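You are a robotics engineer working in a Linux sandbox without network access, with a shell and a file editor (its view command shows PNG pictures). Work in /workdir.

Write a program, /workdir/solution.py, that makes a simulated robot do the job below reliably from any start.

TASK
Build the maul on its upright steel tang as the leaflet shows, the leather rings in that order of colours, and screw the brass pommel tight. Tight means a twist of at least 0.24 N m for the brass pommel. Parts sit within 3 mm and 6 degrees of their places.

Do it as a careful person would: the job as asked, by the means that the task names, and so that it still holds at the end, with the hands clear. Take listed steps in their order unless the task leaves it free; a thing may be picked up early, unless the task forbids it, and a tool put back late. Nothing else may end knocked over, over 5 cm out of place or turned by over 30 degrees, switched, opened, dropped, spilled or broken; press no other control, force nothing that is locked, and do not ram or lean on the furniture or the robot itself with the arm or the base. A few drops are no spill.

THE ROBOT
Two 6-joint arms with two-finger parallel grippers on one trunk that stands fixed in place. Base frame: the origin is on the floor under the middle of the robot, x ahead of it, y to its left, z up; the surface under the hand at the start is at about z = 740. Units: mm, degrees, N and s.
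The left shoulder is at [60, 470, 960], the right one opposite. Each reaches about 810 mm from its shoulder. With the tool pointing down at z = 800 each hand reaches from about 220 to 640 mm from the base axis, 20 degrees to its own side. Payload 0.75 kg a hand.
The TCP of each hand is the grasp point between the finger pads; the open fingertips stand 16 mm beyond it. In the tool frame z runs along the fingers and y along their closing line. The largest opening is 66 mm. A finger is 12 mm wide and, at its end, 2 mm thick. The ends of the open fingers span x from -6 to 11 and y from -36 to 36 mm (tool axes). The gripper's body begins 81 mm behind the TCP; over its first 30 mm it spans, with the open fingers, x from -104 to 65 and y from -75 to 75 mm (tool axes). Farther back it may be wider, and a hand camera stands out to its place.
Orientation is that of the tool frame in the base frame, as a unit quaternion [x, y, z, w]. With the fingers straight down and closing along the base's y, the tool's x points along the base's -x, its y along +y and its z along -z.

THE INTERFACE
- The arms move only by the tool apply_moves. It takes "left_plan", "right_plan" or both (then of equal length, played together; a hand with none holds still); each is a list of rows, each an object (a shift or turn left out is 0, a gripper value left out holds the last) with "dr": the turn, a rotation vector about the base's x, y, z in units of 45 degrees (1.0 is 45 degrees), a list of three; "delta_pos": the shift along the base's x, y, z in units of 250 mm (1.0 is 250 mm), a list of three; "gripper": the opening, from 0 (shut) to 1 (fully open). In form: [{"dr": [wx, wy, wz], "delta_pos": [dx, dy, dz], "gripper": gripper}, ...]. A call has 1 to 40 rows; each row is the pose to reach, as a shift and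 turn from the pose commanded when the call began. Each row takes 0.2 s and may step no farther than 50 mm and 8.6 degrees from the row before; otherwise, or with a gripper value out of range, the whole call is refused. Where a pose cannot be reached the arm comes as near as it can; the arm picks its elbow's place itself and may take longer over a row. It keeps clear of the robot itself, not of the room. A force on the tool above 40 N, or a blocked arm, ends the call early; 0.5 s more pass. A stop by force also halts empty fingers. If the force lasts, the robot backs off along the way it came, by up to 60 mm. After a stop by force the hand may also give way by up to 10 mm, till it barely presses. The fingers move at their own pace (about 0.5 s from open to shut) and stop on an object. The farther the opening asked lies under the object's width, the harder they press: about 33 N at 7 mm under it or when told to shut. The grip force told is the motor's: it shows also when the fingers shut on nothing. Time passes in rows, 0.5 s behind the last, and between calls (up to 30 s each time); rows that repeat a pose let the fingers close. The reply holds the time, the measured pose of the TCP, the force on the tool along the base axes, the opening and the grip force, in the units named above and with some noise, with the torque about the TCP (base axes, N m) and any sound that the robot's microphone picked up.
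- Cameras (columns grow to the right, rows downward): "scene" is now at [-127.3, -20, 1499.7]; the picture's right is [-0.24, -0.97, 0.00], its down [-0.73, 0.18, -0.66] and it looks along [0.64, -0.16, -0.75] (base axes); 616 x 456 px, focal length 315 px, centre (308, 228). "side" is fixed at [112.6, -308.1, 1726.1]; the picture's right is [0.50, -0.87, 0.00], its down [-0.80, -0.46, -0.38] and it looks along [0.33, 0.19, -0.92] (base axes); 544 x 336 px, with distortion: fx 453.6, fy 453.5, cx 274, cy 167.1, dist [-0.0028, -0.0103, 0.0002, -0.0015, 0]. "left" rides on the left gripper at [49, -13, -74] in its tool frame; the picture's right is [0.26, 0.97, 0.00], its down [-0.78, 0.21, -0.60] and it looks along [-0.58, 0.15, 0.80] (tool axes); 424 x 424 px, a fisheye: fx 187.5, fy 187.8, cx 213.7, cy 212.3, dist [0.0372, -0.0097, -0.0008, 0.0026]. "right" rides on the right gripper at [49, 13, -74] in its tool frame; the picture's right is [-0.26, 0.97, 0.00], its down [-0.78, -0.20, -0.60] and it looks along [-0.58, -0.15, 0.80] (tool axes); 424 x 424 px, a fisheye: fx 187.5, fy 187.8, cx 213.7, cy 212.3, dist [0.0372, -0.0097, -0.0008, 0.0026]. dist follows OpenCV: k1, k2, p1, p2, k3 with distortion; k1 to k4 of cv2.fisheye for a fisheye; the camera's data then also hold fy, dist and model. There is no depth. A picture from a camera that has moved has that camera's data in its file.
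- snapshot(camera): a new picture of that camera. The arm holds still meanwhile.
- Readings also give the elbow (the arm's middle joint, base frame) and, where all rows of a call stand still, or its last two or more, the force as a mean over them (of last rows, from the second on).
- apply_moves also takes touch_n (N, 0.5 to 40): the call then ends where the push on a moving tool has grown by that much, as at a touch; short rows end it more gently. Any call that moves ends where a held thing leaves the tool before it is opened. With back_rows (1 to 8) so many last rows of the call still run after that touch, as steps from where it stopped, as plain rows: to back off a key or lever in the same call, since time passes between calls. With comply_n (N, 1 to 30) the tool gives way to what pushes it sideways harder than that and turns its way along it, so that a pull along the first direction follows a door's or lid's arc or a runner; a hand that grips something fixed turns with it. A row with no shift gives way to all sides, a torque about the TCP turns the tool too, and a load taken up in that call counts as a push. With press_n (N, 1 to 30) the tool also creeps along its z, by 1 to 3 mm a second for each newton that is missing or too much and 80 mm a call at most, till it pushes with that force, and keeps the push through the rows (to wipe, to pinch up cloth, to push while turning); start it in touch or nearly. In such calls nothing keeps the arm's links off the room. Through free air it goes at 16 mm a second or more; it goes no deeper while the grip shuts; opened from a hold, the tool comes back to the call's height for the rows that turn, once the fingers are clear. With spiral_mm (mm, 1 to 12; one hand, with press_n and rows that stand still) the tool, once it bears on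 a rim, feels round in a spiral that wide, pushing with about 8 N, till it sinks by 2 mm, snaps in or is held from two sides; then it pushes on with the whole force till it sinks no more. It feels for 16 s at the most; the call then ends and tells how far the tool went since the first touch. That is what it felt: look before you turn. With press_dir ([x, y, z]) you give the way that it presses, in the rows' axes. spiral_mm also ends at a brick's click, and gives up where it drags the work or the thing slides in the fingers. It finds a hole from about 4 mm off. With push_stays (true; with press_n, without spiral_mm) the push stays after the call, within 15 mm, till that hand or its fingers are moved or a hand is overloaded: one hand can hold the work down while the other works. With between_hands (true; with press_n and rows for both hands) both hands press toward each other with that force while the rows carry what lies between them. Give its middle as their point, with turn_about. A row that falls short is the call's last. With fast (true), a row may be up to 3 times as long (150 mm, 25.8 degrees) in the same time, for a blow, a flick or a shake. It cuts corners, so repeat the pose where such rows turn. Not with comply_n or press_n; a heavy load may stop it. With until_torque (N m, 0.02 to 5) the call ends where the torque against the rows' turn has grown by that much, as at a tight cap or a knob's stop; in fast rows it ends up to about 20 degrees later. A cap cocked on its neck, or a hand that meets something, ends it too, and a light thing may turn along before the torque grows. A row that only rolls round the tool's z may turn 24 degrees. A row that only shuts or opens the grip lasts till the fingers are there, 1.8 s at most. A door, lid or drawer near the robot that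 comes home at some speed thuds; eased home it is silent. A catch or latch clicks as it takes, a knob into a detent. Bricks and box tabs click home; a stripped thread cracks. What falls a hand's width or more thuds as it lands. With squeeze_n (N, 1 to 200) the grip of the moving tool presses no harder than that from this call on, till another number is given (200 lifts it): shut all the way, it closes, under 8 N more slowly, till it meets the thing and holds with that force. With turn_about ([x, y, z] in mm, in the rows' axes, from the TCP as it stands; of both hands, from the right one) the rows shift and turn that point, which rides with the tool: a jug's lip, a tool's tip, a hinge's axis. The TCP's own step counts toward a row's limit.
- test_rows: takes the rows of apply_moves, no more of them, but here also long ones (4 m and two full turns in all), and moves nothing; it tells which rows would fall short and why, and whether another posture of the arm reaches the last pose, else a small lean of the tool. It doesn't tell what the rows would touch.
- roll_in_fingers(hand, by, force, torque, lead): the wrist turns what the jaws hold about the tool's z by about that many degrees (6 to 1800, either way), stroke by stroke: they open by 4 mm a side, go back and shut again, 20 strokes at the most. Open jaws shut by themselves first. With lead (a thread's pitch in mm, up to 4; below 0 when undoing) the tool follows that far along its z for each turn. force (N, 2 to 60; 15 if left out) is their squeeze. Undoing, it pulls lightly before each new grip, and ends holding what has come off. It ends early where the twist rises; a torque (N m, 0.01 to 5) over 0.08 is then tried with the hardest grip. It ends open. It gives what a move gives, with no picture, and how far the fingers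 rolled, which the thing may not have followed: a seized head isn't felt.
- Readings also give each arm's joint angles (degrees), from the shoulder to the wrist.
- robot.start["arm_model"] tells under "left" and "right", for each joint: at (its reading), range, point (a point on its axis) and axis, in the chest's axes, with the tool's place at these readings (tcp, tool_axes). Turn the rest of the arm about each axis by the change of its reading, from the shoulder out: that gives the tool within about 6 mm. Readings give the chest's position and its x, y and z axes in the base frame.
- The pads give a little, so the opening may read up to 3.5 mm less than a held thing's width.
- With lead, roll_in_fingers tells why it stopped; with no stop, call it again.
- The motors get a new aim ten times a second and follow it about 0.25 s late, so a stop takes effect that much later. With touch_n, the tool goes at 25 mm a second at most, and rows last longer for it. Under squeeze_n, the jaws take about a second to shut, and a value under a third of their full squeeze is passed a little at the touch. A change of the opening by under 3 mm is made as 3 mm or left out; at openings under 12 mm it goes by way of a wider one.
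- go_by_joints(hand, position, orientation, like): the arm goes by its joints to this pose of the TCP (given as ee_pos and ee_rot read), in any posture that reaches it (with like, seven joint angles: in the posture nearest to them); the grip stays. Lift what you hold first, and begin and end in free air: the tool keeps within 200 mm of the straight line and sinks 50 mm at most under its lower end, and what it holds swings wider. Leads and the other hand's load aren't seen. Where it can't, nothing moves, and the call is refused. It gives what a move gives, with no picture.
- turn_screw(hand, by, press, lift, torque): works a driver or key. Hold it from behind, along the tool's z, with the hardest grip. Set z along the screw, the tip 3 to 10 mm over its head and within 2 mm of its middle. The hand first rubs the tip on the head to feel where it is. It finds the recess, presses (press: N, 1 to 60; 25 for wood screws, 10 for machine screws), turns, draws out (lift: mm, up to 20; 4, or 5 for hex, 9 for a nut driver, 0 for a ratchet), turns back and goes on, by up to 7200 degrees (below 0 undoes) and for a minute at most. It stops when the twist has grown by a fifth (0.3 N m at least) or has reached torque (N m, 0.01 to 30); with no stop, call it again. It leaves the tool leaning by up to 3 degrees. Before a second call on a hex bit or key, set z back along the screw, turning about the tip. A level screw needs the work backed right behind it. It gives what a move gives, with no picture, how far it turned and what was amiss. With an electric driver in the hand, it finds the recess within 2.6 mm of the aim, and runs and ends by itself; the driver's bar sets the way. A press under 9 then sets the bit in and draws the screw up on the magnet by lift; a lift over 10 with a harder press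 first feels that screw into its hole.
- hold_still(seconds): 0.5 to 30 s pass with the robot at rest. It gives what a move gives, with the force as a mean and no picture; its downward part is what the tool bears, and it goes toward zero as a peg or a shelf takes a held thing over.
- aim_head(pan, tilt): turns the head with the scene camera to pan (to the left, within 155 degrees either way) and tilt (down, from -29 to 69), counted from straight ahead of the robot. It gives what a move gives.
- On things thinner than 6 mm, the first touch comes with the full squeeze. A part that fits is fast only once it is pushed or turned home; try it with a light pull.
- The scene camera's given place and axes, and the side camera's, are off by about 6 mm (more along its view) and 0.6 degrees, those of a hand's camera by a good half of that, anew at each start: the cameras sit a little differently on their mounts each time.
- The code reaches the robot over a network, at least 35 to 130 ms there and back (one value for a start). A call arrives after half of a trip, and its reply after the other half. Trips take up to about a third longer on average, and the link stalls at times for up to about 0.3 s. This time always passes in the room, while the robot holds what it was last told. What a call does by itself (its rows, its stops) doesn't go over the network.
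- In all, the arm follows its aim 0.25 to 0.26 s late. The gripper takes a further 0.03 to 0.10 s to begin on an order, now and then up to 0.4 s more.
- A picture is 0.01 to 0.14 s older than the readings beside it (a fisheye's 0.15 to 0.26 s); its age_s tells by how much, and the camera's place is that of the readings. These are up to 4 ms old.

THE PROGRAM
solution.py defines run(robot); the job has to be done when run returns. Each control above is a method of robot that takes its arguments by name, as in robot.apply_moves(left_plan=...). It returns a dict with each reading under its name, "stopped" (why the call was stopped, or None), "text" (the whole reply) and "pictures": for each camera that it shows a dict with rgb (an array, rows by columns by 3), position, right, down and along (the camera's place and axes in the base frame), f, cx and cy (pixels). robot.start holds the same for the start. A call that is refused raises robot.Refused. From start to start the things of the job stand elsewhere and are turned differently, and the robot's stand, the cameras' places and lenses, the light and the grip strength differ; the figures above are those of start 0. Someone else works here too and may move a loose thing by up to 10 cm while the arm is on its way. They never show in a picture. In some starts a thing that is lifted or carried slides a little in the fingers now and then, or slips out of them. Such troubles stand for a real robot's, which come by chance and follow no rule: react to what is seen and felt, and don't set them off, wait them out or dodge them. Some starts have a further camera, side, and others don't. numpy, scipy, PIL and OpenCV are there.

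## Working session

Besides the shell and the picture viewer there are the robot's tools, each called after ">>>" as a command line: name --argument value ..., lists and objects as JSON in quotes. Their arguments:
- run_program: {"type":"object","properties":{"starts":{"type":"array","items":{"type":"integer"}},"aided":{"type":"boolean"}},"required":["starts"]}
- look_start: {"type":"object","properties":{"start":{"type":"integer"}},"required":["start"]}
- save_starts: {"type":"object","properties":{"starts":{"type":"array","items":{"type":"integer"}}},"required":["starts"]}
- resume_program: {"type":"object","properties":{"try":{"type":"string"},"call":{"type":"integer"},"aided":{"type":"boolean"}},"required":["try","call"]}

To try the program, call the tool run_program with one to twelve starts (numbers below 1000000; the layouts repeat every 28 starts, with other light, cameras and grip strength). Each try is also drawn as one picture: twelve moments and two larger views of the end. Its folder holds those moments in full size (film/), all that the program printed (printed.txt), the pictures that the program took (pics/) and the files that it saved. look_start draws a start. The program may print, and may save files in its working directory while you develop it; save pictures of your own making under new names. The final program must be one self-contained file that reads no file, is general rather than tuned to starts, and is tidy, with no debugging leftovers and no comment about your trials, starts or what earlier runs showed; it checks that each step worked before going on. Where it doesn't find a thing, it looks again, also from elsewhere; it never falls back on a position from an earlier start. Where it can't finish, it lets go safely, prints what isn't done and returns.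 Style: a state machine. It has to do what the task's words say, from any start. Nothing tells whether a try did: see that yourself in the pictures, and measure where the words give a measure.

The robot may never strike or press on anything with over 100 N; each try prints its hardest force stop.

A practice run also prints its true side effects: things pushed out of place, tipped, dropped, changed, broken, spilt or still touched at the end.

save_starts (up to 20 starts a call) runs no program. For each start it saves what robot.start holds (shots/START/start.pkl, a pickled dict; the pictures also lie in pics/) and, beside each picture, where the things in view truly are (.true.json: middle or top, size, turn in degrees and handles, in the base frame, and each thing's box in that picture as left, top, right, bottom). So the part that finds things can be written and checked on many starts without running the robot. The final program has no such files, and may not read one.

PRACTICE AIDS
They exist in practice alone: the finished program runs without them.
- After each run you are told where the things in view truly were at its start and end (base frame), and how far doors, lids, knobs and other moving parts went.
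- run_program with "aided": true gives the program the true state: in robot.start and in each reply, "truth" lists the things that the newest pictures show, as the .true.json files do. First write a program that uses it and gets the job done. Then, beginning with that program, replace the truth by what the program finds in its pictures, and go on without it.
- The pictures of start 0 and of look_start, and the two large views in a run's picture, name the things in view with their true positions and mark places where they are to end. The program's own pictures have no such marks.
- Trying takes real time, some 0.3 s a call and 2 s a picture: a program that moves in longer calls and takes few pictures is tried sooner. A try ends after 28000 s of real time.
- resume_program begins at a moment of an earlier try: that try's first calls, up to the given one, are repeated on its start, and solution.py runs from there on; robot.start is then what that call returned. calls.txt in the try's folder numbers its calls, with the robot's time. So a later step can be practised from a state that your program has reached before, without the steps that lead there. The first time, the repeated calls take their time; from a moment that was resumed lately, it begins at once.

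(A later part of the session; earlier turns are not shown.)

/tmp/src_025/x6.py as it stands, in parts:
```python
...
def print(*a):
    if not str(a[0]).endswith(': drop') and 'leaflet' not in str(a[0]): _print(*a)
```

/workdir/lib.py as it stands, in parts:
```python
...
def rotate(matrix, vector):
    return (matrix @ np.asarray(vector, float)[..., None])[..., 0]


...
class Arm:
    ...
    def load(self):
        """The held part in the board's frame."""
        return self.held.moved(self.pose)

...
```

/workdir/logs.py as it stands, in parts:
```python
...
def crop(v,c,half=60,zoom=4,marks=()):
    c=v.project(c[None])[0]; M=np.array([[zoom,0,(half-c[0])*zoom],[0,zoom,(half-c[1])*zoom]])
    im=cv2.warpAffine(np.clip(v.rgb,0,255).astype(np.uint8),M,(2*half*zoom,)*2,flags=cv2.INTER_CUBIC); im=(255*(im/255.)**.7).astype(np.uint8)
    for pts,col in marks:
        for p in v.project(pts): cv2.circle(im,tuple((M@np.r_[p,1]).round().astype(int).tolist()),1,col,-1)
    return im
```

>>> run_program --starts '[124,125,126,127,129,130,135,139,147,149,177,205]' --aided false

```text
start 124: the program ran to its end; ended at 1009 s after 491 calls; force stops 0; side effects: none; picture: runs/025_start124/film.png
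truly, at the start (base frame, mm): maul head middle [605.0, 104.0, 787.0], turned -163.0 degrees; brass collar middle [670.0, -215.0, 757.0], turned -146.0 degrees; leather grip ring middle [541.0, 192.0, 758.0], turned -90.0 degrees; leather grip ring middle [442.0, -180.0, 758.0], turned 27.0 degrees; leather grip ring middle [584.0, -149.0, 758.0], turned -140.0 degrees; leather grip ring middle [518.0, -308.0, 758.0], turned -169.0 degrees; leather grip ring middle [464.0, 234.0, 758.0], turned 63.0 degrees; leather grip ring middle [418.0, 122.0, 758.0], turned -74.0 degrees; leather grip ring middle [383.0, -70.0, 758.0], turned 48.0 degrees; leather grip ring middle [370.0, -283.0, 755.0], turned -8.0 degrees; brass pommel middle [594.0, -390.0, 763.0], turned 15.0 degrees; spare grip ring middle [541.0, 52.0, 758.0], turned -90.0 degrees; maul tang middle [566.0, -78.0, 853.0], turned -90.0 degrees; maul board middle [531.0, -78.0, 750.0], turned -90.0 degrees; spare grip ring middle [541.0, -208.0, 758.0], turned -90.0 degrees
truly, at the end (base frame, mm): maul head middle [566.0, -77.0, 799.0], turned 167.0 degrees; brass collar middle [566.0, -77.0, 839.0], turned -161.0 degrees; leather grip ring middle [566.0, -78.0, 934.0], turned 129.0 degrees; leather grip ring middle [566.0, -78.0, 922.0], turned -61.0 degrees; leather grip ring middle [566.0, -78.0, 862.0], turned -166.0 degrees; leather grip ring middle [567.0, -78.0, 886.0], turned 122.0 degrees; leather grip ring middle [566.0, -78.0, 898.0], turned 114.0 degrees; leather grip ring middle [566.0, -78.0, 910.0], turned -103.0 degrees; leather grip ring middle [566.0, -78.0, 874.0], turned -49.0 degrees; leather grip ring middle [566.0, -78.0, 850.0], turned -151.0 degrees; brass pommel middle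 [566.0, -78.0, 951.0], turned -21.0 degrees
The leaflet's rings: black, brown, brown, white, red, white, brown, black
Done: the maul is built and its pommel is tight at 0.29 N m.

start 125: the program ran to its end; ended at 954 s after 484 calls; force stops 0; side effects: none; picture: runs/025_start125/film.png
truly, at the start (base frame, mm): maul head middle [575.0, 14.0, 787.0], turned -98.0 degrees; brass collar middle [548.0, -470.0, 757.0], turned 76.0 degrees; leather grip ring middle [491.0, 142.0, 758.0], turned -90.0 degrees; leather grip ring middle [435.0, -384.0, 758.0], turned -125.0 degrees; leather grip ring middle [385.0, 118.0, 758.0], turned -124.0 degrees; leather grip ring middle [360.0, -365.0, 758.0], turned -8.0 degrees; leather grip ring middle [385.0, -175.0, 758.0], turned 80.0 degrees; leather grip ring middle [343.0, 27.0, 758.0], turned -115.0 degrees; leather grip ring middle [400.0, -27.0, 758.0], turned 0.0 degrees; leather grip ring middle [416.0, -461.0, 758.0], turned -44.0 degrees; brass pommel middle [600.0, -181.0, 763.0], turned -81.0 degrees; maul tang middle [516.0, -128.0, 853.0], turned -90.0 degrees; maul board middle [481.0, -128.0, 750.0], turned -90.0 degrees; spare grip ring middle [491.0, -258.0, 758.0], turned -90.0 degrees; spare grip ring middle [491.0, 2.0, 758.0], turned -90.0 degrees
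truly, at the end (base frame, mm): maul head middle [517.0, -128.0, 799.0], turned -62.0 degrees; brass collar middle [516.0, -128.0, 839.0], turned 40.0 degrees; leather grip ring middle [516.0, -128.0, 934.0], turned -156.0 degrees; leather grip ring middle [516.0, -128.0, 874.0], turned 153.0 degrees; leather grip ring middle [516.0, -128.0, 922.0], turned -155.0 degrees; leather grip ring middle [516.0, -128.0, 910.0], turned -110.0 degrees; leather grip ring middle [516.0, -127.0, 898.0], turned -37.0 degrees; leather grip ring middle [516.0, -128.0, 886.0], turned -171.0 degrees; leather grip ring middle [516.0, -128.0, 862.0], turned -64.0 degrees; leather grip ring middle [517.0, -128.0, 850.0], turned -108.0 degrees; brass pommel middle [516.0, -128.0, 951.0], turned -142.0 degrees
The leaflet's rings: black, brown, brown, white, red, white, brown, black
Done: the maul is built and its pommel is tight at 0.28 N m.

start 126: the program ran to its end; ended at 872 s after 437 calls; force stops 0; side effects: none; picture: runs/025_start126/film.png
truly, at the start (base frame, mm): maul head middle [548.0, 2.0, 787.0], turned -55.0 degrees; brass collar middle [509.0, -372.0, 757.0], turned 12.0 degrees; leather grip ring middle [441.0, 142.0, 758.0], turned -90.0 degrees; leather grip ring middle [380.0, -336.0, 758.0], turned -134.0 degrees; leather grip ring middle [271.0, -242.0, 755.0], turned 43.0 degrees; leather grip ring middle [348.0, -199.0, 758.0], turned 33.0 degrees; leather grip ring middle [262.0, -171.0, 752.0], turned -25.0 degrees; leather grip ring middle [483.0, -204.0, 758.0], turned 110.0 degrees; leather grip ring middle [354.0, -395.0, 758.0], turned -49.0 degrees; leather grip ring middle [271.0, -69.0, 756.0], turned -123.0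 degrees; brass pommel middle [554.0, -192.0, 763.0], turned -143.0 degrees; spare grip ring middle [441.0, 2.0, 758.0], turned -90.0 degrees; maul tang middle [466.0, -128.0, 853.0], turned -90.0 degrees; maul board middle [431.0, -128.0, 750.0], turned -90.0 degrees; spare grip ring middle [441.0, -258.0, 758.0], turned -90.0 degrees; maul leaflet middle [703.0, -122.0, 873.0], turned -91.0 degrees
truly, at the end (base frame, mm): maul head middle [467.0, -128.0, 799.0], turned -11.0 degrees; brass collar middle [466.0, -128.0, 839.0], turned -107.0 degrees; leather grip ring middle [466.0, -128.0, 934.0], turned -38.0 degrees; leather grip ring middle [466.0, -128.0, 862.0], turned -25.0 degrees; leather grip ring middle [466.0, -127.0, 922.0], turned -140.0 degrees; leather grip ring middle [466.0, -128.0, 910.0], turned 131.0 degrees; leather grip ring middle [466.0, -127.0, 898.0], turned 159.0 degrees; leather grip ring middle [466.0, -127.0, 886.0], turned 14.0 degrees; leather grip ring middle [466.0, -128.0, 874.0], turned 52.0 degrees; leather grip ring middle [466.0, -128.0, 850.0], turned 110.0 degrees; brass pommel middle [466.0, -128.0, 951.0], turned 142.0 degrees; spare grip ring middle [441.0, -258.0, 758.0], turned -90.0 degrees
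The leaflet's rings: black, brown, brown, white, red, white, brown, black
Done: the maul is built and its pommel is tight at 0.41 N m.

start 127: the program ran to its end; ended at 1034 s after 517 calls; force stops 0; side effects: none; picture: runs/025_start127/film.png
truly, at the start (base frame, mm): maul head middle [614.0, 126.0, 787.0], turned 46.0 degrees; brass collar middle [638.0, -146.0, 757.0], turned 117.0 degrees; leather grip ring middle [541.0, 192.0, 758.0], turned -90.0 degrees; leather grip ring middle [515.0, -411.0, 758.0], turned -95.0 degrees; leather grip ring middle [370.0, -76.0, 755.0], turned -76.0 degrees; leather grip ring middle [589.0, -338.0, 758.0], turned 134.0 degrees; leather grip ring middle [482.0, 253.0, 758.0], turned 180.0 degrees; leather grip ring middle [418.0, -151.0, 758.0], turned 14.0 degrees; leather grip ring middle [582.0, -411.0, 758.0], turned -114.0 degrees; leather grip ring middle [370.0, 18.0, 754.0], turned 150.0 degrees; brass pommel middle [660.0, -236.0, 763.0], turned 177.0 degrees; spare grip ring middle [541.0, 52.0, 758.0], turned -90.0 degrees; maul tang middle [566.0, -78.0, 853.0], turned -90.0 degrees; maul board middle [531.0, -78.0, 750.0], turned -90.0 degrees; spare grip ring middle [541.0, -208.0, 758.0], turned -90.0 degrees
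truly, at the end (base frame, mm): maul head middle [566.0, -78.0, 799.0], turned -79.0 degrees; brass collar middle [566.0, -78.0, 839.0], turned 72.0 degrees; leather grip ring middle [567.0, -77.0, 934.0], turned -171.0 degrees; leather grip ring middle [567.0, -78.0, 922.0], turned 46.0 degrees; leather grip ring middle [566.0, -78.0, 862.0], turned 145.0 degrees; leather grip ring middle [566.0, -78.0, 886.0], turned 86.0 degrees; leather grip ring middle [567.0, -78.0, 898.0], turned -124.0 degrees; leather grip ring middle [567.0, -78.0, 910.0], turned -79.0 degrees; leather grip ring middle [566.0, -78.0, 874.0], turned -122.0 degrees; leather grip ring middle [566.0, -78.0, 850.0], turned 9.0 degrees; brass pommel middle [566.0, -78.0, 951.0], turned 128.0 degrees
The leaflet's rings: black, brown, brown, white, red, white, brown, black
Done: the maul is built and its pommel is tight at 0.39 N m.

start 129: the program ran to its end; ended at 993 s after 522 calls; force stops 0; side effects: none; picture: runs/025_start129/film.png
truly, at the start (base frame, mm): maul head middle [677.0, 187.0, 787.0], turned 10.0 degrees; brass collar middle [637.0, -388.0, 757.0], turned -150.0 degrees; leather grip ring middle [541.0, 192.0, 758.0], turned -90.0 degrees; leather grip ring middle [592.0, 35.0, 758.0], turned -62.0 degrees; leather grip ring middle [410.0, 162.0, 758.0], turned 115.0 degrees; leather grip ring middle [568.0, -384.0, 758.0], turned 148.0 degrees; leather grip ring middle [427.0, -3.0, 758.0], turned 63.0 degrees; leather grip ring middle [377.0, 107.0, 758.0], turned 112.0 degrees; leather grip ring middle [397.0, -178.0, 758.0], turned 79.0 degrees; leather grip ring middle [482.0, -426.0, 758.0], turned -106.0 degrees; brass pommel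 middle [659.0, -117.0, 763.0], turned -116.0 degrees; maul tang middle [566.0, -78.0, 853.0], turned -90.0 degrees; maul board middle [531.0, -78.0, 750.0], turned -90.0 degrees; spare grip ring middle [541.0, -208.0, 758.0], turned -90.0 degrees; spare grip ring middle [541.0, 52.0, 758.0], turned -90.0 degrees
truly, at the end (base frame, mm): maul head middle [566.0, -78.0, 799.0], turned -18.0 degrees; brass collar middle [566.0, -78.0, 839.0], turned 153.0 degrees; leather grip ring middle [565.0, -78.0, 934.0], turned 169.0 degrees; leather grip ring middle [566.0, -78.0, 922.0], turned 169.0 degrees; leather grip ring middle [567.0, -78.0, 874.0], turned 66.0 degrees; leather grip ring middle [566.0, -78.0, 910.0], turned 99.0 degrees; leather grip ring middle [566.0, -78.0, 898.0], turned 10.0 degrees; leather grip ring middle [566.0, -78.0, 886.0], turned 74.0 degrees; leather grip ring middle [566.0, -78.0, 862.0], turned -32.0 degrees; leather grip ring middle [566.0, -78.0, 850.0], turned 171.0 degrees; brass pommel middle [566.0, -78.0, 951.0], turned 178.0 degrees
The leaflet's rings: black, brown, brown, white, red, white, brown, black
Done: the maul is built and its pommel is tight at 0.31 N m.

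start 130: the program ran to its end; ended at 1073 s after 563 calls; force stops 0; side effects: none; picture: runs/025_start130/film.png
truly, at the start (base frame, mm): maul head middle [678.0, 191.0, 787.0], turned -69.0 degrees; brass collar middle [663.0, -246.0, 757.0], turned 169.0 degrees; leather grip ring middle [591.0, 342.0, 758.0], turned -90.0 degrees; leather grip ring middle [541.0, -209.0, 758.0], turned -177.0 degrees; leather grip ring middle [538.0, 176.0, 758.0], turned 8.0 degrees; leather grip ring middle [561.0, -293.0, 758.0], turned 178.0 degrees; leather grip ring middle [502.0, 323.0, 758.0], turned 121.0 degrees; leather grip ring middle [614.0, 266.0, 758.0], turned -5.0 degrees; leather grip ring middle [427.0, -59.0, 758.0], turned -64.0 degrees; leather grip ring middle [462.0, 191.0, 758.0], turned -97.0 degrees; brass pommel middle [729.0, -265.0, 763.0], turned -150.0 degrees; spare grip ring middle [591.0, -58.0, 758.0], turned -90.0 degrees; maul tang middle [616.0, 72.0, 853.0], turned -90.0 degrees
truly, at the end (base frame, mm): maul head middle [616.0, 72.0, 799.0], turned -84.0 degrees; brass collar middle [616.0, 72.0, 839.0], turned 166.0 degrees; leather grip ring middle [616.0, 72.0, 850.0], turned 176.0 degrees; leather grip ring middle [616.0, 73.0, 922.0], turned 170.0 degrees; leather grip ring middle [616.0, 72.0, 874.0], turned -63.0 degrees; leather grip ring middle [616.0, 72.0, 910.0], turned -140.0 degrees; leather grip ring middle [616.0, 72.0, 898.0], turned -12.0 degrees; leather grip ring middle [616.0, 72.0, 886.0], turned -59.0 degrees; leather grip ring middle [616.0, 72.0, 862.0], turned -75.0 degrees; leather grip ring middle [616.0, 72.0, 934.0], turned 159.0 degrees; brass pommel middle [616.0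, 72.0, 951.0], turned 132.0 degrees
The leaflet's rings: black, brown, brown, white, red, white, brown, black
Done: the maul is built and its pommel is tight at 0.39 N m.

start 135: the program ran to its end; ended at 832 s after 433 calls; force stops 0; side effects: none; picture: runs/025_start135/film.png
truly, at the start (base frame, mm): maul head middle [563.0, -84.0, 787.0], turned 86.0 degrees; brass collar middle [570.0, -330.0, 757.0], turned -3.0 degrees; leather grip ring middle [491.0, 42.0, 758.0], turned -90.0 degrees; leather grip ring middle [516.0, -557.0, 758.0], turned 151.0 degrees; leather grip ring middle [407.0, 100.0, 758.0], turned -3.0 degrees; leather grip ring middle [387.0, -468.0, 758.0], turned 85.0 degrees; leather grip ring middle [327.0, 10.0, 758.0], turned 167.0 degrees; leather grip ring middle [328.0, -344.0, 758.0], turned -43.0 degrees; leather grip ring middle [386.0, -180.0, 758.0], turned -13.0 degrees; leather grip ring middle [425.0, -347.0, 758.0], turned -159.0 degrees; brass pommel middle [631.0, -342.0, 763.0], turned 8.0 degrees; spare grip ring middle [491.0, -98.0, 758.0], turned -90.0 degrees; maul tang middle [516.0, -228.0, 853.0], turned -90.0 degrees; maul board middle [481.0, -228.0, 750.0], turned -90.0 degrees; spare grip ring middle [491.0, -358.0, 758.0], turned -90.0 degrees
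truly, at the end (base frame, mm): maul head middle [516.0, -227.0, 799.0], turned 87.0 degrees; brass collar middle [516.0, -228.0, 839.0], turned -82.0 degrees; leather grip ring middle [516.0, -227.0, 934.0], turned -122.0 degrees; leather grip ring middle [516.0, -229.0, 862.0], turned -102.0 degrees; leather grip ring middle [516.0, -228.0, 922.0], turned -54.0 degrees; leather grip ring middle [516.0, -228.0, 886.0], turned -159.0 degrees; leather grip ring middle [516.0, -228.0, 898.0], turned 74.0 degrees; leather grip ring middle [516.0, -228.0, 910.0], turned 50.0 degrees; leather grip ring middle [516.0, -228.0, 874.0], turned 51.0 degrees; leather grip ring middle [516.0, -228.0, 850.0], turned -66.0 degrees; brass pommel middle [516.0, -228.0, 951.0], turned 3.0 degrees; spare grip ring middle [491.0, -358.0, 758.0], turned -90.0 degrees
The leaflet's rings: black, brown, brown, white, red, white, brown, black
Done: the maul is built and its pommel is tight at 0.56 N m.

start 139: the program ran to its end; ended at 1053 s after 545 calls; force stops 0; side effects: none; picture: runs/025_start139/film.png
truly, at the start (base frame, mm): maul head middle [650.0, 82.0, 787.0], turned 5.0 degrees; brass collar middle [653.0, -125.0, 757.0], turned 28.0 degrees; leather grip ring middle [541.0, 192.0, 758.0], turned -90.0 degrees; leather grip ring middle [553.0, -321.0, 758.0], turned 129.0 degrees; leather grip ring middle [468.0, 189.0, 758.0], turned 38.0 degrees; leather grip ring middle [392.0, -151.0, 758.0], turned -144.0 degrees; leather grip ring middle [394.0, 109.0, 758.0], turned 45.0 degrees; leather grip ring middle [371.0, -41.0, 756.0], turned 162.0 degrees; leather grip ring middle [427.0, -361.0, 758.0], turned -28.0 degrees; leather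 grip ring middle [423.0, -259.0, 758.0], turned 43.0 degrees; brass pommel middle [646.0, -256.0, 763.0], turned -1.0 degrees; maul tang middle [566.0, -78.0, 853.0], turned -90.0 degrees; spare grip ring middle [541.0, -208.0, 758.0], turned -90.0 degrees; maul board middle [531.0, -78.0, 750.0], turned -90.0 degrees; spare grip ring middle [541.0, 52.0, 758.0], turned -90.0 degrees
truly, at the end (base frame, mm): maul head middle [566.0, -78.0, 799.0], turned -42.0 degrees; brass collar middle [566.0, -78.0, 839.0], turned -10.0 degrees; leather grip ring middle [565.0, -78.0, 934.0], turned -32.0 degrees; leather grip ring middle [566.0, -78.0, 862.0], turned 104.0 degrees; leather grip ring middle [565.0, -78.0, 922.0], turned 165.0 degrees; leather grip ring middle [566.0, -78.0, 910.0], turned -35.0 degrees; leather grip ring middle [566.0, -78.0, 898.0], turned 17.0 degrees; leather grip ring middle [566.0, -78.0, 886.0], turned 16.0 degrees; leather grip ring middle [566.0, -78.0, 874.0], turned 107.0 degrees; leather grip ring middle [566.0, -78.0, 850.0], turned 160.0 degrees; brass pommel middle [566.0, -78.0, 951.0], turned -52.0 degrees
The leaflet's rings: black, brown, brown, white, red, white, brown, black
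pick: the right arm was stopped: stopped in row 6 (right hand): the held thing left the tool; the commanded pose is now the measured one
pick: the right arm was stopped: stopped in row 6 (right hand): the held thing left the tool; the commanded pose is now the measured one
Done: the maul is built and its pommel is tight at 0.40 N m.

start 147: the program ran to its end; ended at 1170 s after 587 calls; force stops 0; side effects: none; picture: runs/025_start147/film.png
truly, at the start (base frame, mm): maul head middle [655.0, 104.0, 787.0], turned 17.0 degrees; brass collar middle [685.0, -146.0, 757.0], turned -134.0 degrees; leather grip ring middle [591.0, 242.0, 758.0], turned -90.0 degrees; leather grip ring middle [516.0, -278.0, 758.0], turned -20.0 degrees; leather grip ring middle [481.0, 67.0, 758.0], turned 137.0 degrees; leather grip ring middle [617.0, -369.0, 758.0], turned 3.0 degrees; leather grip ring middle [597.0, 302.0, 758.0], turned -32.0 degrees; leather grip ring middle [467.0, 226.0, 758.0], turned -161.0 degrees; leather grip ring middle [420.0, 102.0, 755.0], turned -84.0 degrees; leather grip ring middle [446.0, -87.0, 758.0], turned 156.0 degrees; brass pommel middle [689.0, -343.0, 763.0], turned 51.0 degrees; spare grip ring middle [591.0, 102.0, 758.0], turned -90.0 degrees; maul tang middle [616.0, -28.0, 853.0], turned -90.0 degrees; maul board middle [581.0, -28.0, 750.0], turned -90.0 degrees; spare grip ring middle [591.0, -158.0, 758.0], turned -90.0 degrees
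truly, at the end (base frame, mm): maul head middle [617.0, -29.0, 799.0], turned -31.0 degrees; brass collar middle [617.0, -28.0, 839.0], turned -134.0 degrees; leather grip ring middle [616.0, -28.0, 934.0], turned -97.0 degrees; leather grip ring middle [617.0, -28.0, 862.0], turned 82.0 degrees; leather grip ring middle [617.0, -28.0, 874.0], turned 102.0 degrees; leather grip ring middle [617.0, -28.0, 886.0], turned 86.0 degrees; leather grip ring middle [617.0, -28.0, 898.0], turned -15.0 degrees; leather grip ring middle [617.0, -28.0, 910.0], turned 111.0 degrees; leather grip ring middle [617.0, -28.0, 922.0], turned 52.0 degrees; leather grip ring middle [617.0, -28.0, 850.0], turned -152.0 degrees; brass pommel middle [616.0, -28.0, 951.0], turned 78.0 degrees
The leaflet's rings: black, brown, brown, white, red, white, brown, black
pick: the black ring is not where it was
Done: the maul is built and its pommel is tight at 0.40 N m.

start 149: the program ran to its end; ended at 1025 s after 521 calls; force stops 0; side effects: none; picture: runs/025_start149/film.png
truly, at the start (base frame, mm): maul head middle [648.0, -121.0, 787.0], turned -131.0 degrees; brass collar middle [650.0, 38.0, 757.0], turned 1.0 degrees; leather grip ring middle [541.0, 242.0, 758.0], turned -90.0 degrees; leather grip ring middle [431.0, -1.0, 758.0], turned -90.0 degrees; leather grip ring middle [423.0, -145.0, 758.0], turned 87.0 degrees; leather grip ring middle [496.0, -378.0, 758.0], turned 103.0 degrees; leather grip ring middle [401.0, 155.0, 758.0], turned 129.0 degrees; leather grip ring middle [588.0, 159.0, 758.0], turned 97.0 degrees; leather grip ring middle [422.0, -66.0, 758.0], turned -39.0 degrees; leather grip ring middle [491.0, -138.0, 758.0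], turned 110.0 degrees; brass pommel middle [624.0, -341.0, 763.0], turned -7.0 degrees; spare grip ring middle [541.0, 102.0, 758.0], turned -90.0 degrees; spare grip ring middle [541.0, -158.0, 758.0], turned -90.0 degrees; maul tang middle [566.0, -28.0, 853.0], turned -90.0 degrees; maul board middle [531.0, -28.0, 750.0], turned -90.0 degrees
truly, at the end (base frame, mm): maul head middle [566.0, -28.0, 799.0], turned -169.0 degrees; brass collar middle [566.0, -28.0, 839.0], turned -18.0 degrees; leather grip ring middle [566.0, -28.0, 934.0], turned -41.0 degrees; leather grip ring middle [566.0, -28.0, 862.0], turned -76.0 degrees; leather grip ring middle [566.0, -28.0, 922.0], turned 173.0 degrees; leather grip ring middle [566.0, -28.0, 886.0], turned -119.0 degrees; leather grip ring middle [566.0, -28.0, 898.0], turned -139.0 degrees; leather grip ring middle [566.0, -28.0, 910.0], turned 33.0 degrees; leather grip ring middle [566.0, -28.0, 874.0], turned -15.0 degrees; leather grip ring middle [566.0, -28.0, 850.0], turned 143.0 degrees; brass pommel middle [566.0, -28.0, 951.0], turned 6.0 degrees
The leaflet's rings: black, brown, brown, white, red, white, brown, black
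Done: the maul is built and its pommel is tight at 0.51 N m.

start 177: the program ran to its end; ended at 1016 s after 546 calls; force stops 0; side effects: none; picture: runs/025_start177/film.png
truly, at the start (base frame, mm): maul head middle [648.0, -121.0, 787.0], turned -131.0 degrees; brass collar middle [650.0, 38.0, 757.0], turned 1.0 degrees; leather grip ring middle [541.0, 242.0, 758.0], turned -90.0 degrees; leather grip ring middle [431.0, -1.0, 758.0], turned -90.0 degrees; leather grip ring middle [423.0, -145.0, 758.0], turned 87.0 degrees; leather grip ring middle [496.0, -378.0, 758.0], turned 103.0 degrees; leather grip ring middle [401.0, 155.0, 758.0], turned 129.0 degrees; leather grip ring middle [588.0, 159.0, 758.0], turned 97.0 degrees; leather grip ring middle [422.0, -66.0, 758.0], turned -39.0 degrees; leather grip ring middle [491.0, -138.0, 758.0], turned 110.0 degrees; brass pommel middle [624.0, -341.0, 763.0], turned -7.0 degrees; spare grip ring middle [541.0, 102.0, 758.0], turned -90.0 degrees; maul tang middle [566.0, -28.0, 853.0], turned -90.0 degrees; spare grip ring middle [541.0, -158.0, 758.0], turned -90.0 degrees; maul board middle [531.0, -28.0, 750.0], turned -90.0 degrees
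truly, at the end (base frame, mm): maul head middle [566.0, -27.0, 799.0], turned -170.0 degrees; brass collar middle [566.0, -28.0, 839.0], turned 4.0 degrees; leather grip ring middle [567.0, -28.0, 934.0], turned -48.0 degrees; leather grip ring middle [567.0, -28.0, 862.0], turned -74.0 degrees; leather grip ring middle [567.0, -28.0, 922.0], turned 173.0 degrees; leather grip ring middle [567.0, -28.0, 886.0], turned -131.0 degrees; leather grip ring middle [567.0, -28.0, 898.0], turned 12.0 degrees; leather grip ring middle [567.0, -28.0, 910.0], turned 33.0 degrees; leather grip ring middle [566.0, -28.0, 874.0], turned 15.0 degrees; leather grip ring middle [566.0, -27.0, 850.0], turned 171.0 degrees; brass pommel middle [566.0, -28.0, 951.0], turned -79.0 degrees
The leaflet's rings: black, brown, brown, white, red, white, brown, black
Done: the maul is built and its pommel is tight at 0.38 N m.

start 205: the program ran to its end; ended at 1018 s after 503 calls; force stops 0; side effects: none; picture: runs/025_start205/film.png
truly, at the start (base frame, mm): maul head middle [648.0, -121.0, 787.0], turned -131.0 degrees; brass collar middle [650.0, 38.0, 757.0], turned 1.0 degrees; leather grip ring middle [541.0, 242.0, 758.0], turned -90.0 degrees; leather grip ring middle [431.0, -1.0, 758.0], turned -90.0 degrees; leather grip ring middle [423.0, -145.0, 758.0], turned 87.0 degrees; leather grip ring middle [496.0, -378.0, 758.0], turned 103.0 degrees; leather grip ring middle [401.0, 155.0, 758.0], turned 129.0 degrees; leather grip ring middle [588.0, 159.0, 758.0], turned 97.0 degrees; leather grip ring middle [422.0, -66.0, 758.0], turned -39.0 degrees; leather grip ring middle [491.0, -138.0, 758.0], turned 110.0 degrees; brass pommel middle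 [624.0, -341.0, 763.0], turned -7.0 degrees; spare grip ring middle [541.0, 102.0, 758.0], turned -90.0 degrees; maul tang middle [566.0, -28.0, 853.0], turned -90.0 degrees; maul board middle [531.0, -28.0, 750.0], turned -90.0 degrees; spare grip ring middle [541.0, -158.0, 758.0], turned -90.0 degrees
truly, at the end (base frame, mm): maul head middle [566.0, -28.0, 799.0], turned -121.0 degrees; brass collar middle [566.0, -28.0, 839.0], turned 19.0 degrees; leather grip ring middle [566.0, -28.0, 934.0], turned -50.0 degrees; leather grip ring middle [566.0, -28.0, 862.0], turned -75.0 degrees; leather grip ring middle [566.0, -28.0, 922.0], turned -169.0 degrees; leather grip ring middle [566.0, -28.0, 886.0], turned -121.0 degrees; leather grip ring middle [566.0, -28.0, 898.0], turned 15.0 degrees; leather grip ring middle [566.0, -28.0, 910.0], turned 34.0 degrees; leather grip ring middle [566.0, -28.0, 874.0], turned 21.0 degrees; leather grip ring middle [566.0, -28.0, 850.0], turned 173.0 degrees; brass pommel middle [566.0, -28.0, 951.0], turned -80.0 degrees
The leaflet's rings: black, brown, brown, white, red, white, brown, black
Done: the maul is built and its pommel is tight at 0.45 N m.
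```

```bash
cd /workdir; python3 - <<'E'
from PIL import Image, ImageDraw
import glob,json,numpy as np
W=Image.new('RGB',(6*220,3*220))
for i,d in enumerate(sorted(glob.glob('runs/025_start*'))):
    f=sorted(glob.glob(d+'/pics/*.png'))[-1]
    im=Image.open(f).rotate(180).crop((62,102,362,402)).resize((220,220)); ImageDraw.Draw(im).text((2,2),d[-3:]+' end',fill=(255,255,0)); W.paste(im,(i%6*220,i//6*220))
d='runs/025_start147'
calls=[l.split() for l in open(d+'/calls.txt') if l[0].isdigit()]
kinds=''.join(c[3][0] for c in calls); fs=sorted(glob.glob(d+'/pics/*.png')); fs=[f for f in fs if not f.split('/')[-1].startswith('000')]
snaps=[i for i,k in enumerate(kinds) if k=='s']; off=len(fs)-len(snaps)
hits=[]
for n,i in enumerate(snaps):
    j=json.load(open(fs[n+off][:-3]+'json'))
    if kinds[i-2:i+4]=='sasaas' and j['position'][2]<850: hits.append(n+off)
print(off,[fs[h][-13:] for h in hits])
for k,f in enumerate(fs[hits[0]-1:hits[0]+5] if hits else []):
    im=Image.open(f).resize((220,220)); ImageDraw.Draw(im).text((2,2),'147 '+f.split('/')[-1],fill=(255,255,0)); W.paste(im,(k*220,440))
W.save('v/a.png')
E
```

```text
0 []
```

View /workdir/v/a.png

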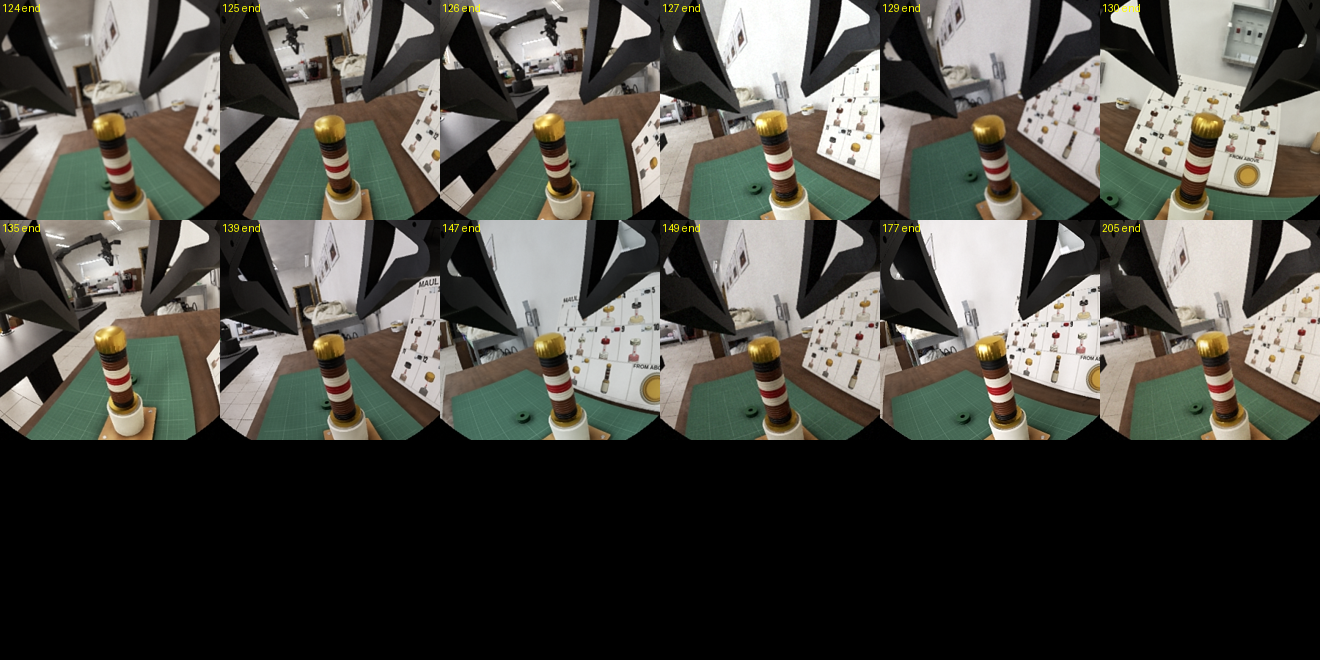

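```bash
cd /workdir; python3 - <<'E'
from PIL import Image, ImageDraw
import glob,json,numpy as np
W=Image.new('RGB',(8*170,4*170)); k=0
for d,spots in (('runs/025_start147',[(591,242),(446,-87)]),('runs/023_start114',[(539,-156)])):
    n=0
    for f in sorted(glob.glob(d+'/pics/*.png')):
        j=json.load(open(f[:-3]+'json')); p=j['position']; i=int(f.split('/')[-1][:3])
        if p[2]<870 and (105<i<(215 if '147' in d else 175) or '147' in d and i>330) and k<32:
            im=Image.open(f).resize((170,170)); ImageDraw.Draw(im).text((2,2),d[-3:]+' '+f.split('/')[-1][:-4],fill=(255,255,0)); W.paste(im,(k%8*170,k//8*170)); k+=1
W.save('v/a.png')
E
```

```text
(no output)
```

View /workdir/v/a.png

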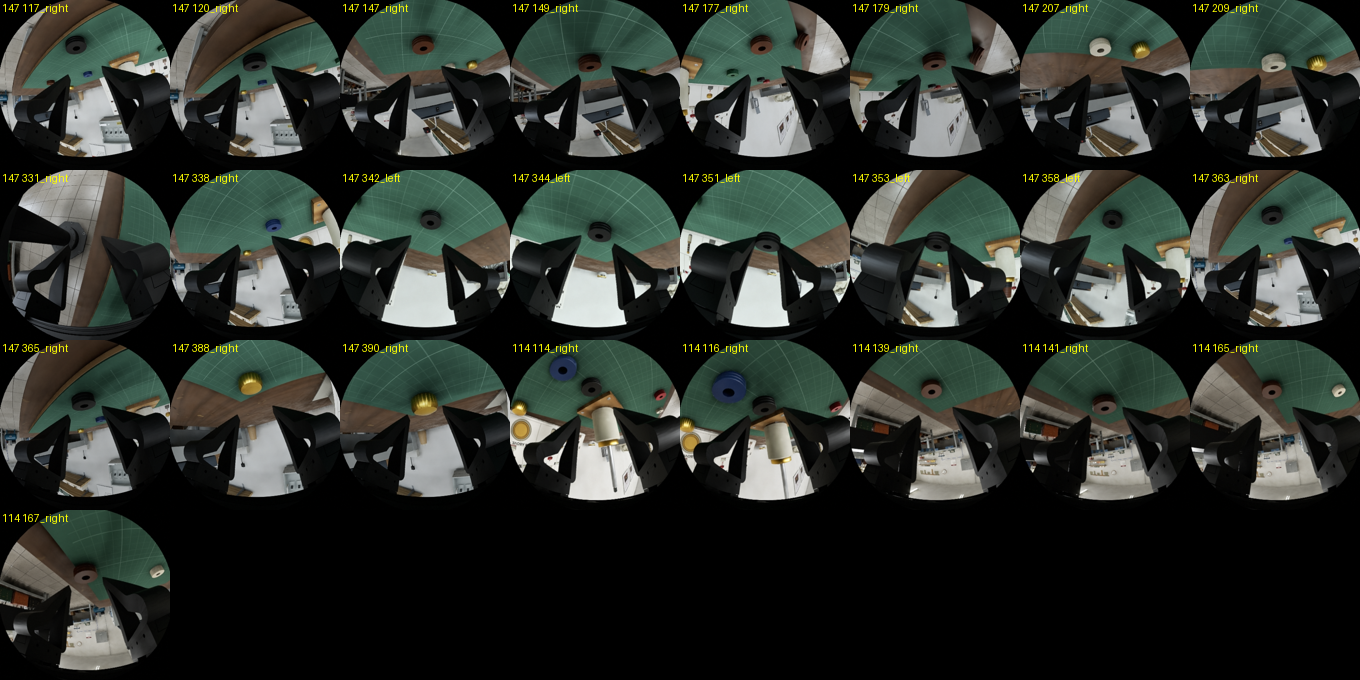

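```bash
cd /workdir; cmp solution.py /tmp/solution_025.py && echo same; wc -l solution.py; ls; grep -nE "open\(|truth|pickle|np\.load|imread|imwrite|start [0-9]|run 0[0-9]" solution.py | head
```

```text
same
1937 solution.py
__pycache__
build.sh
cam0.py
fake.py
lib.py
lib0.py
logs.py
mont.py
pics
replay.py
runs
shots
solution.py
src
start0
v
vis0.py
```

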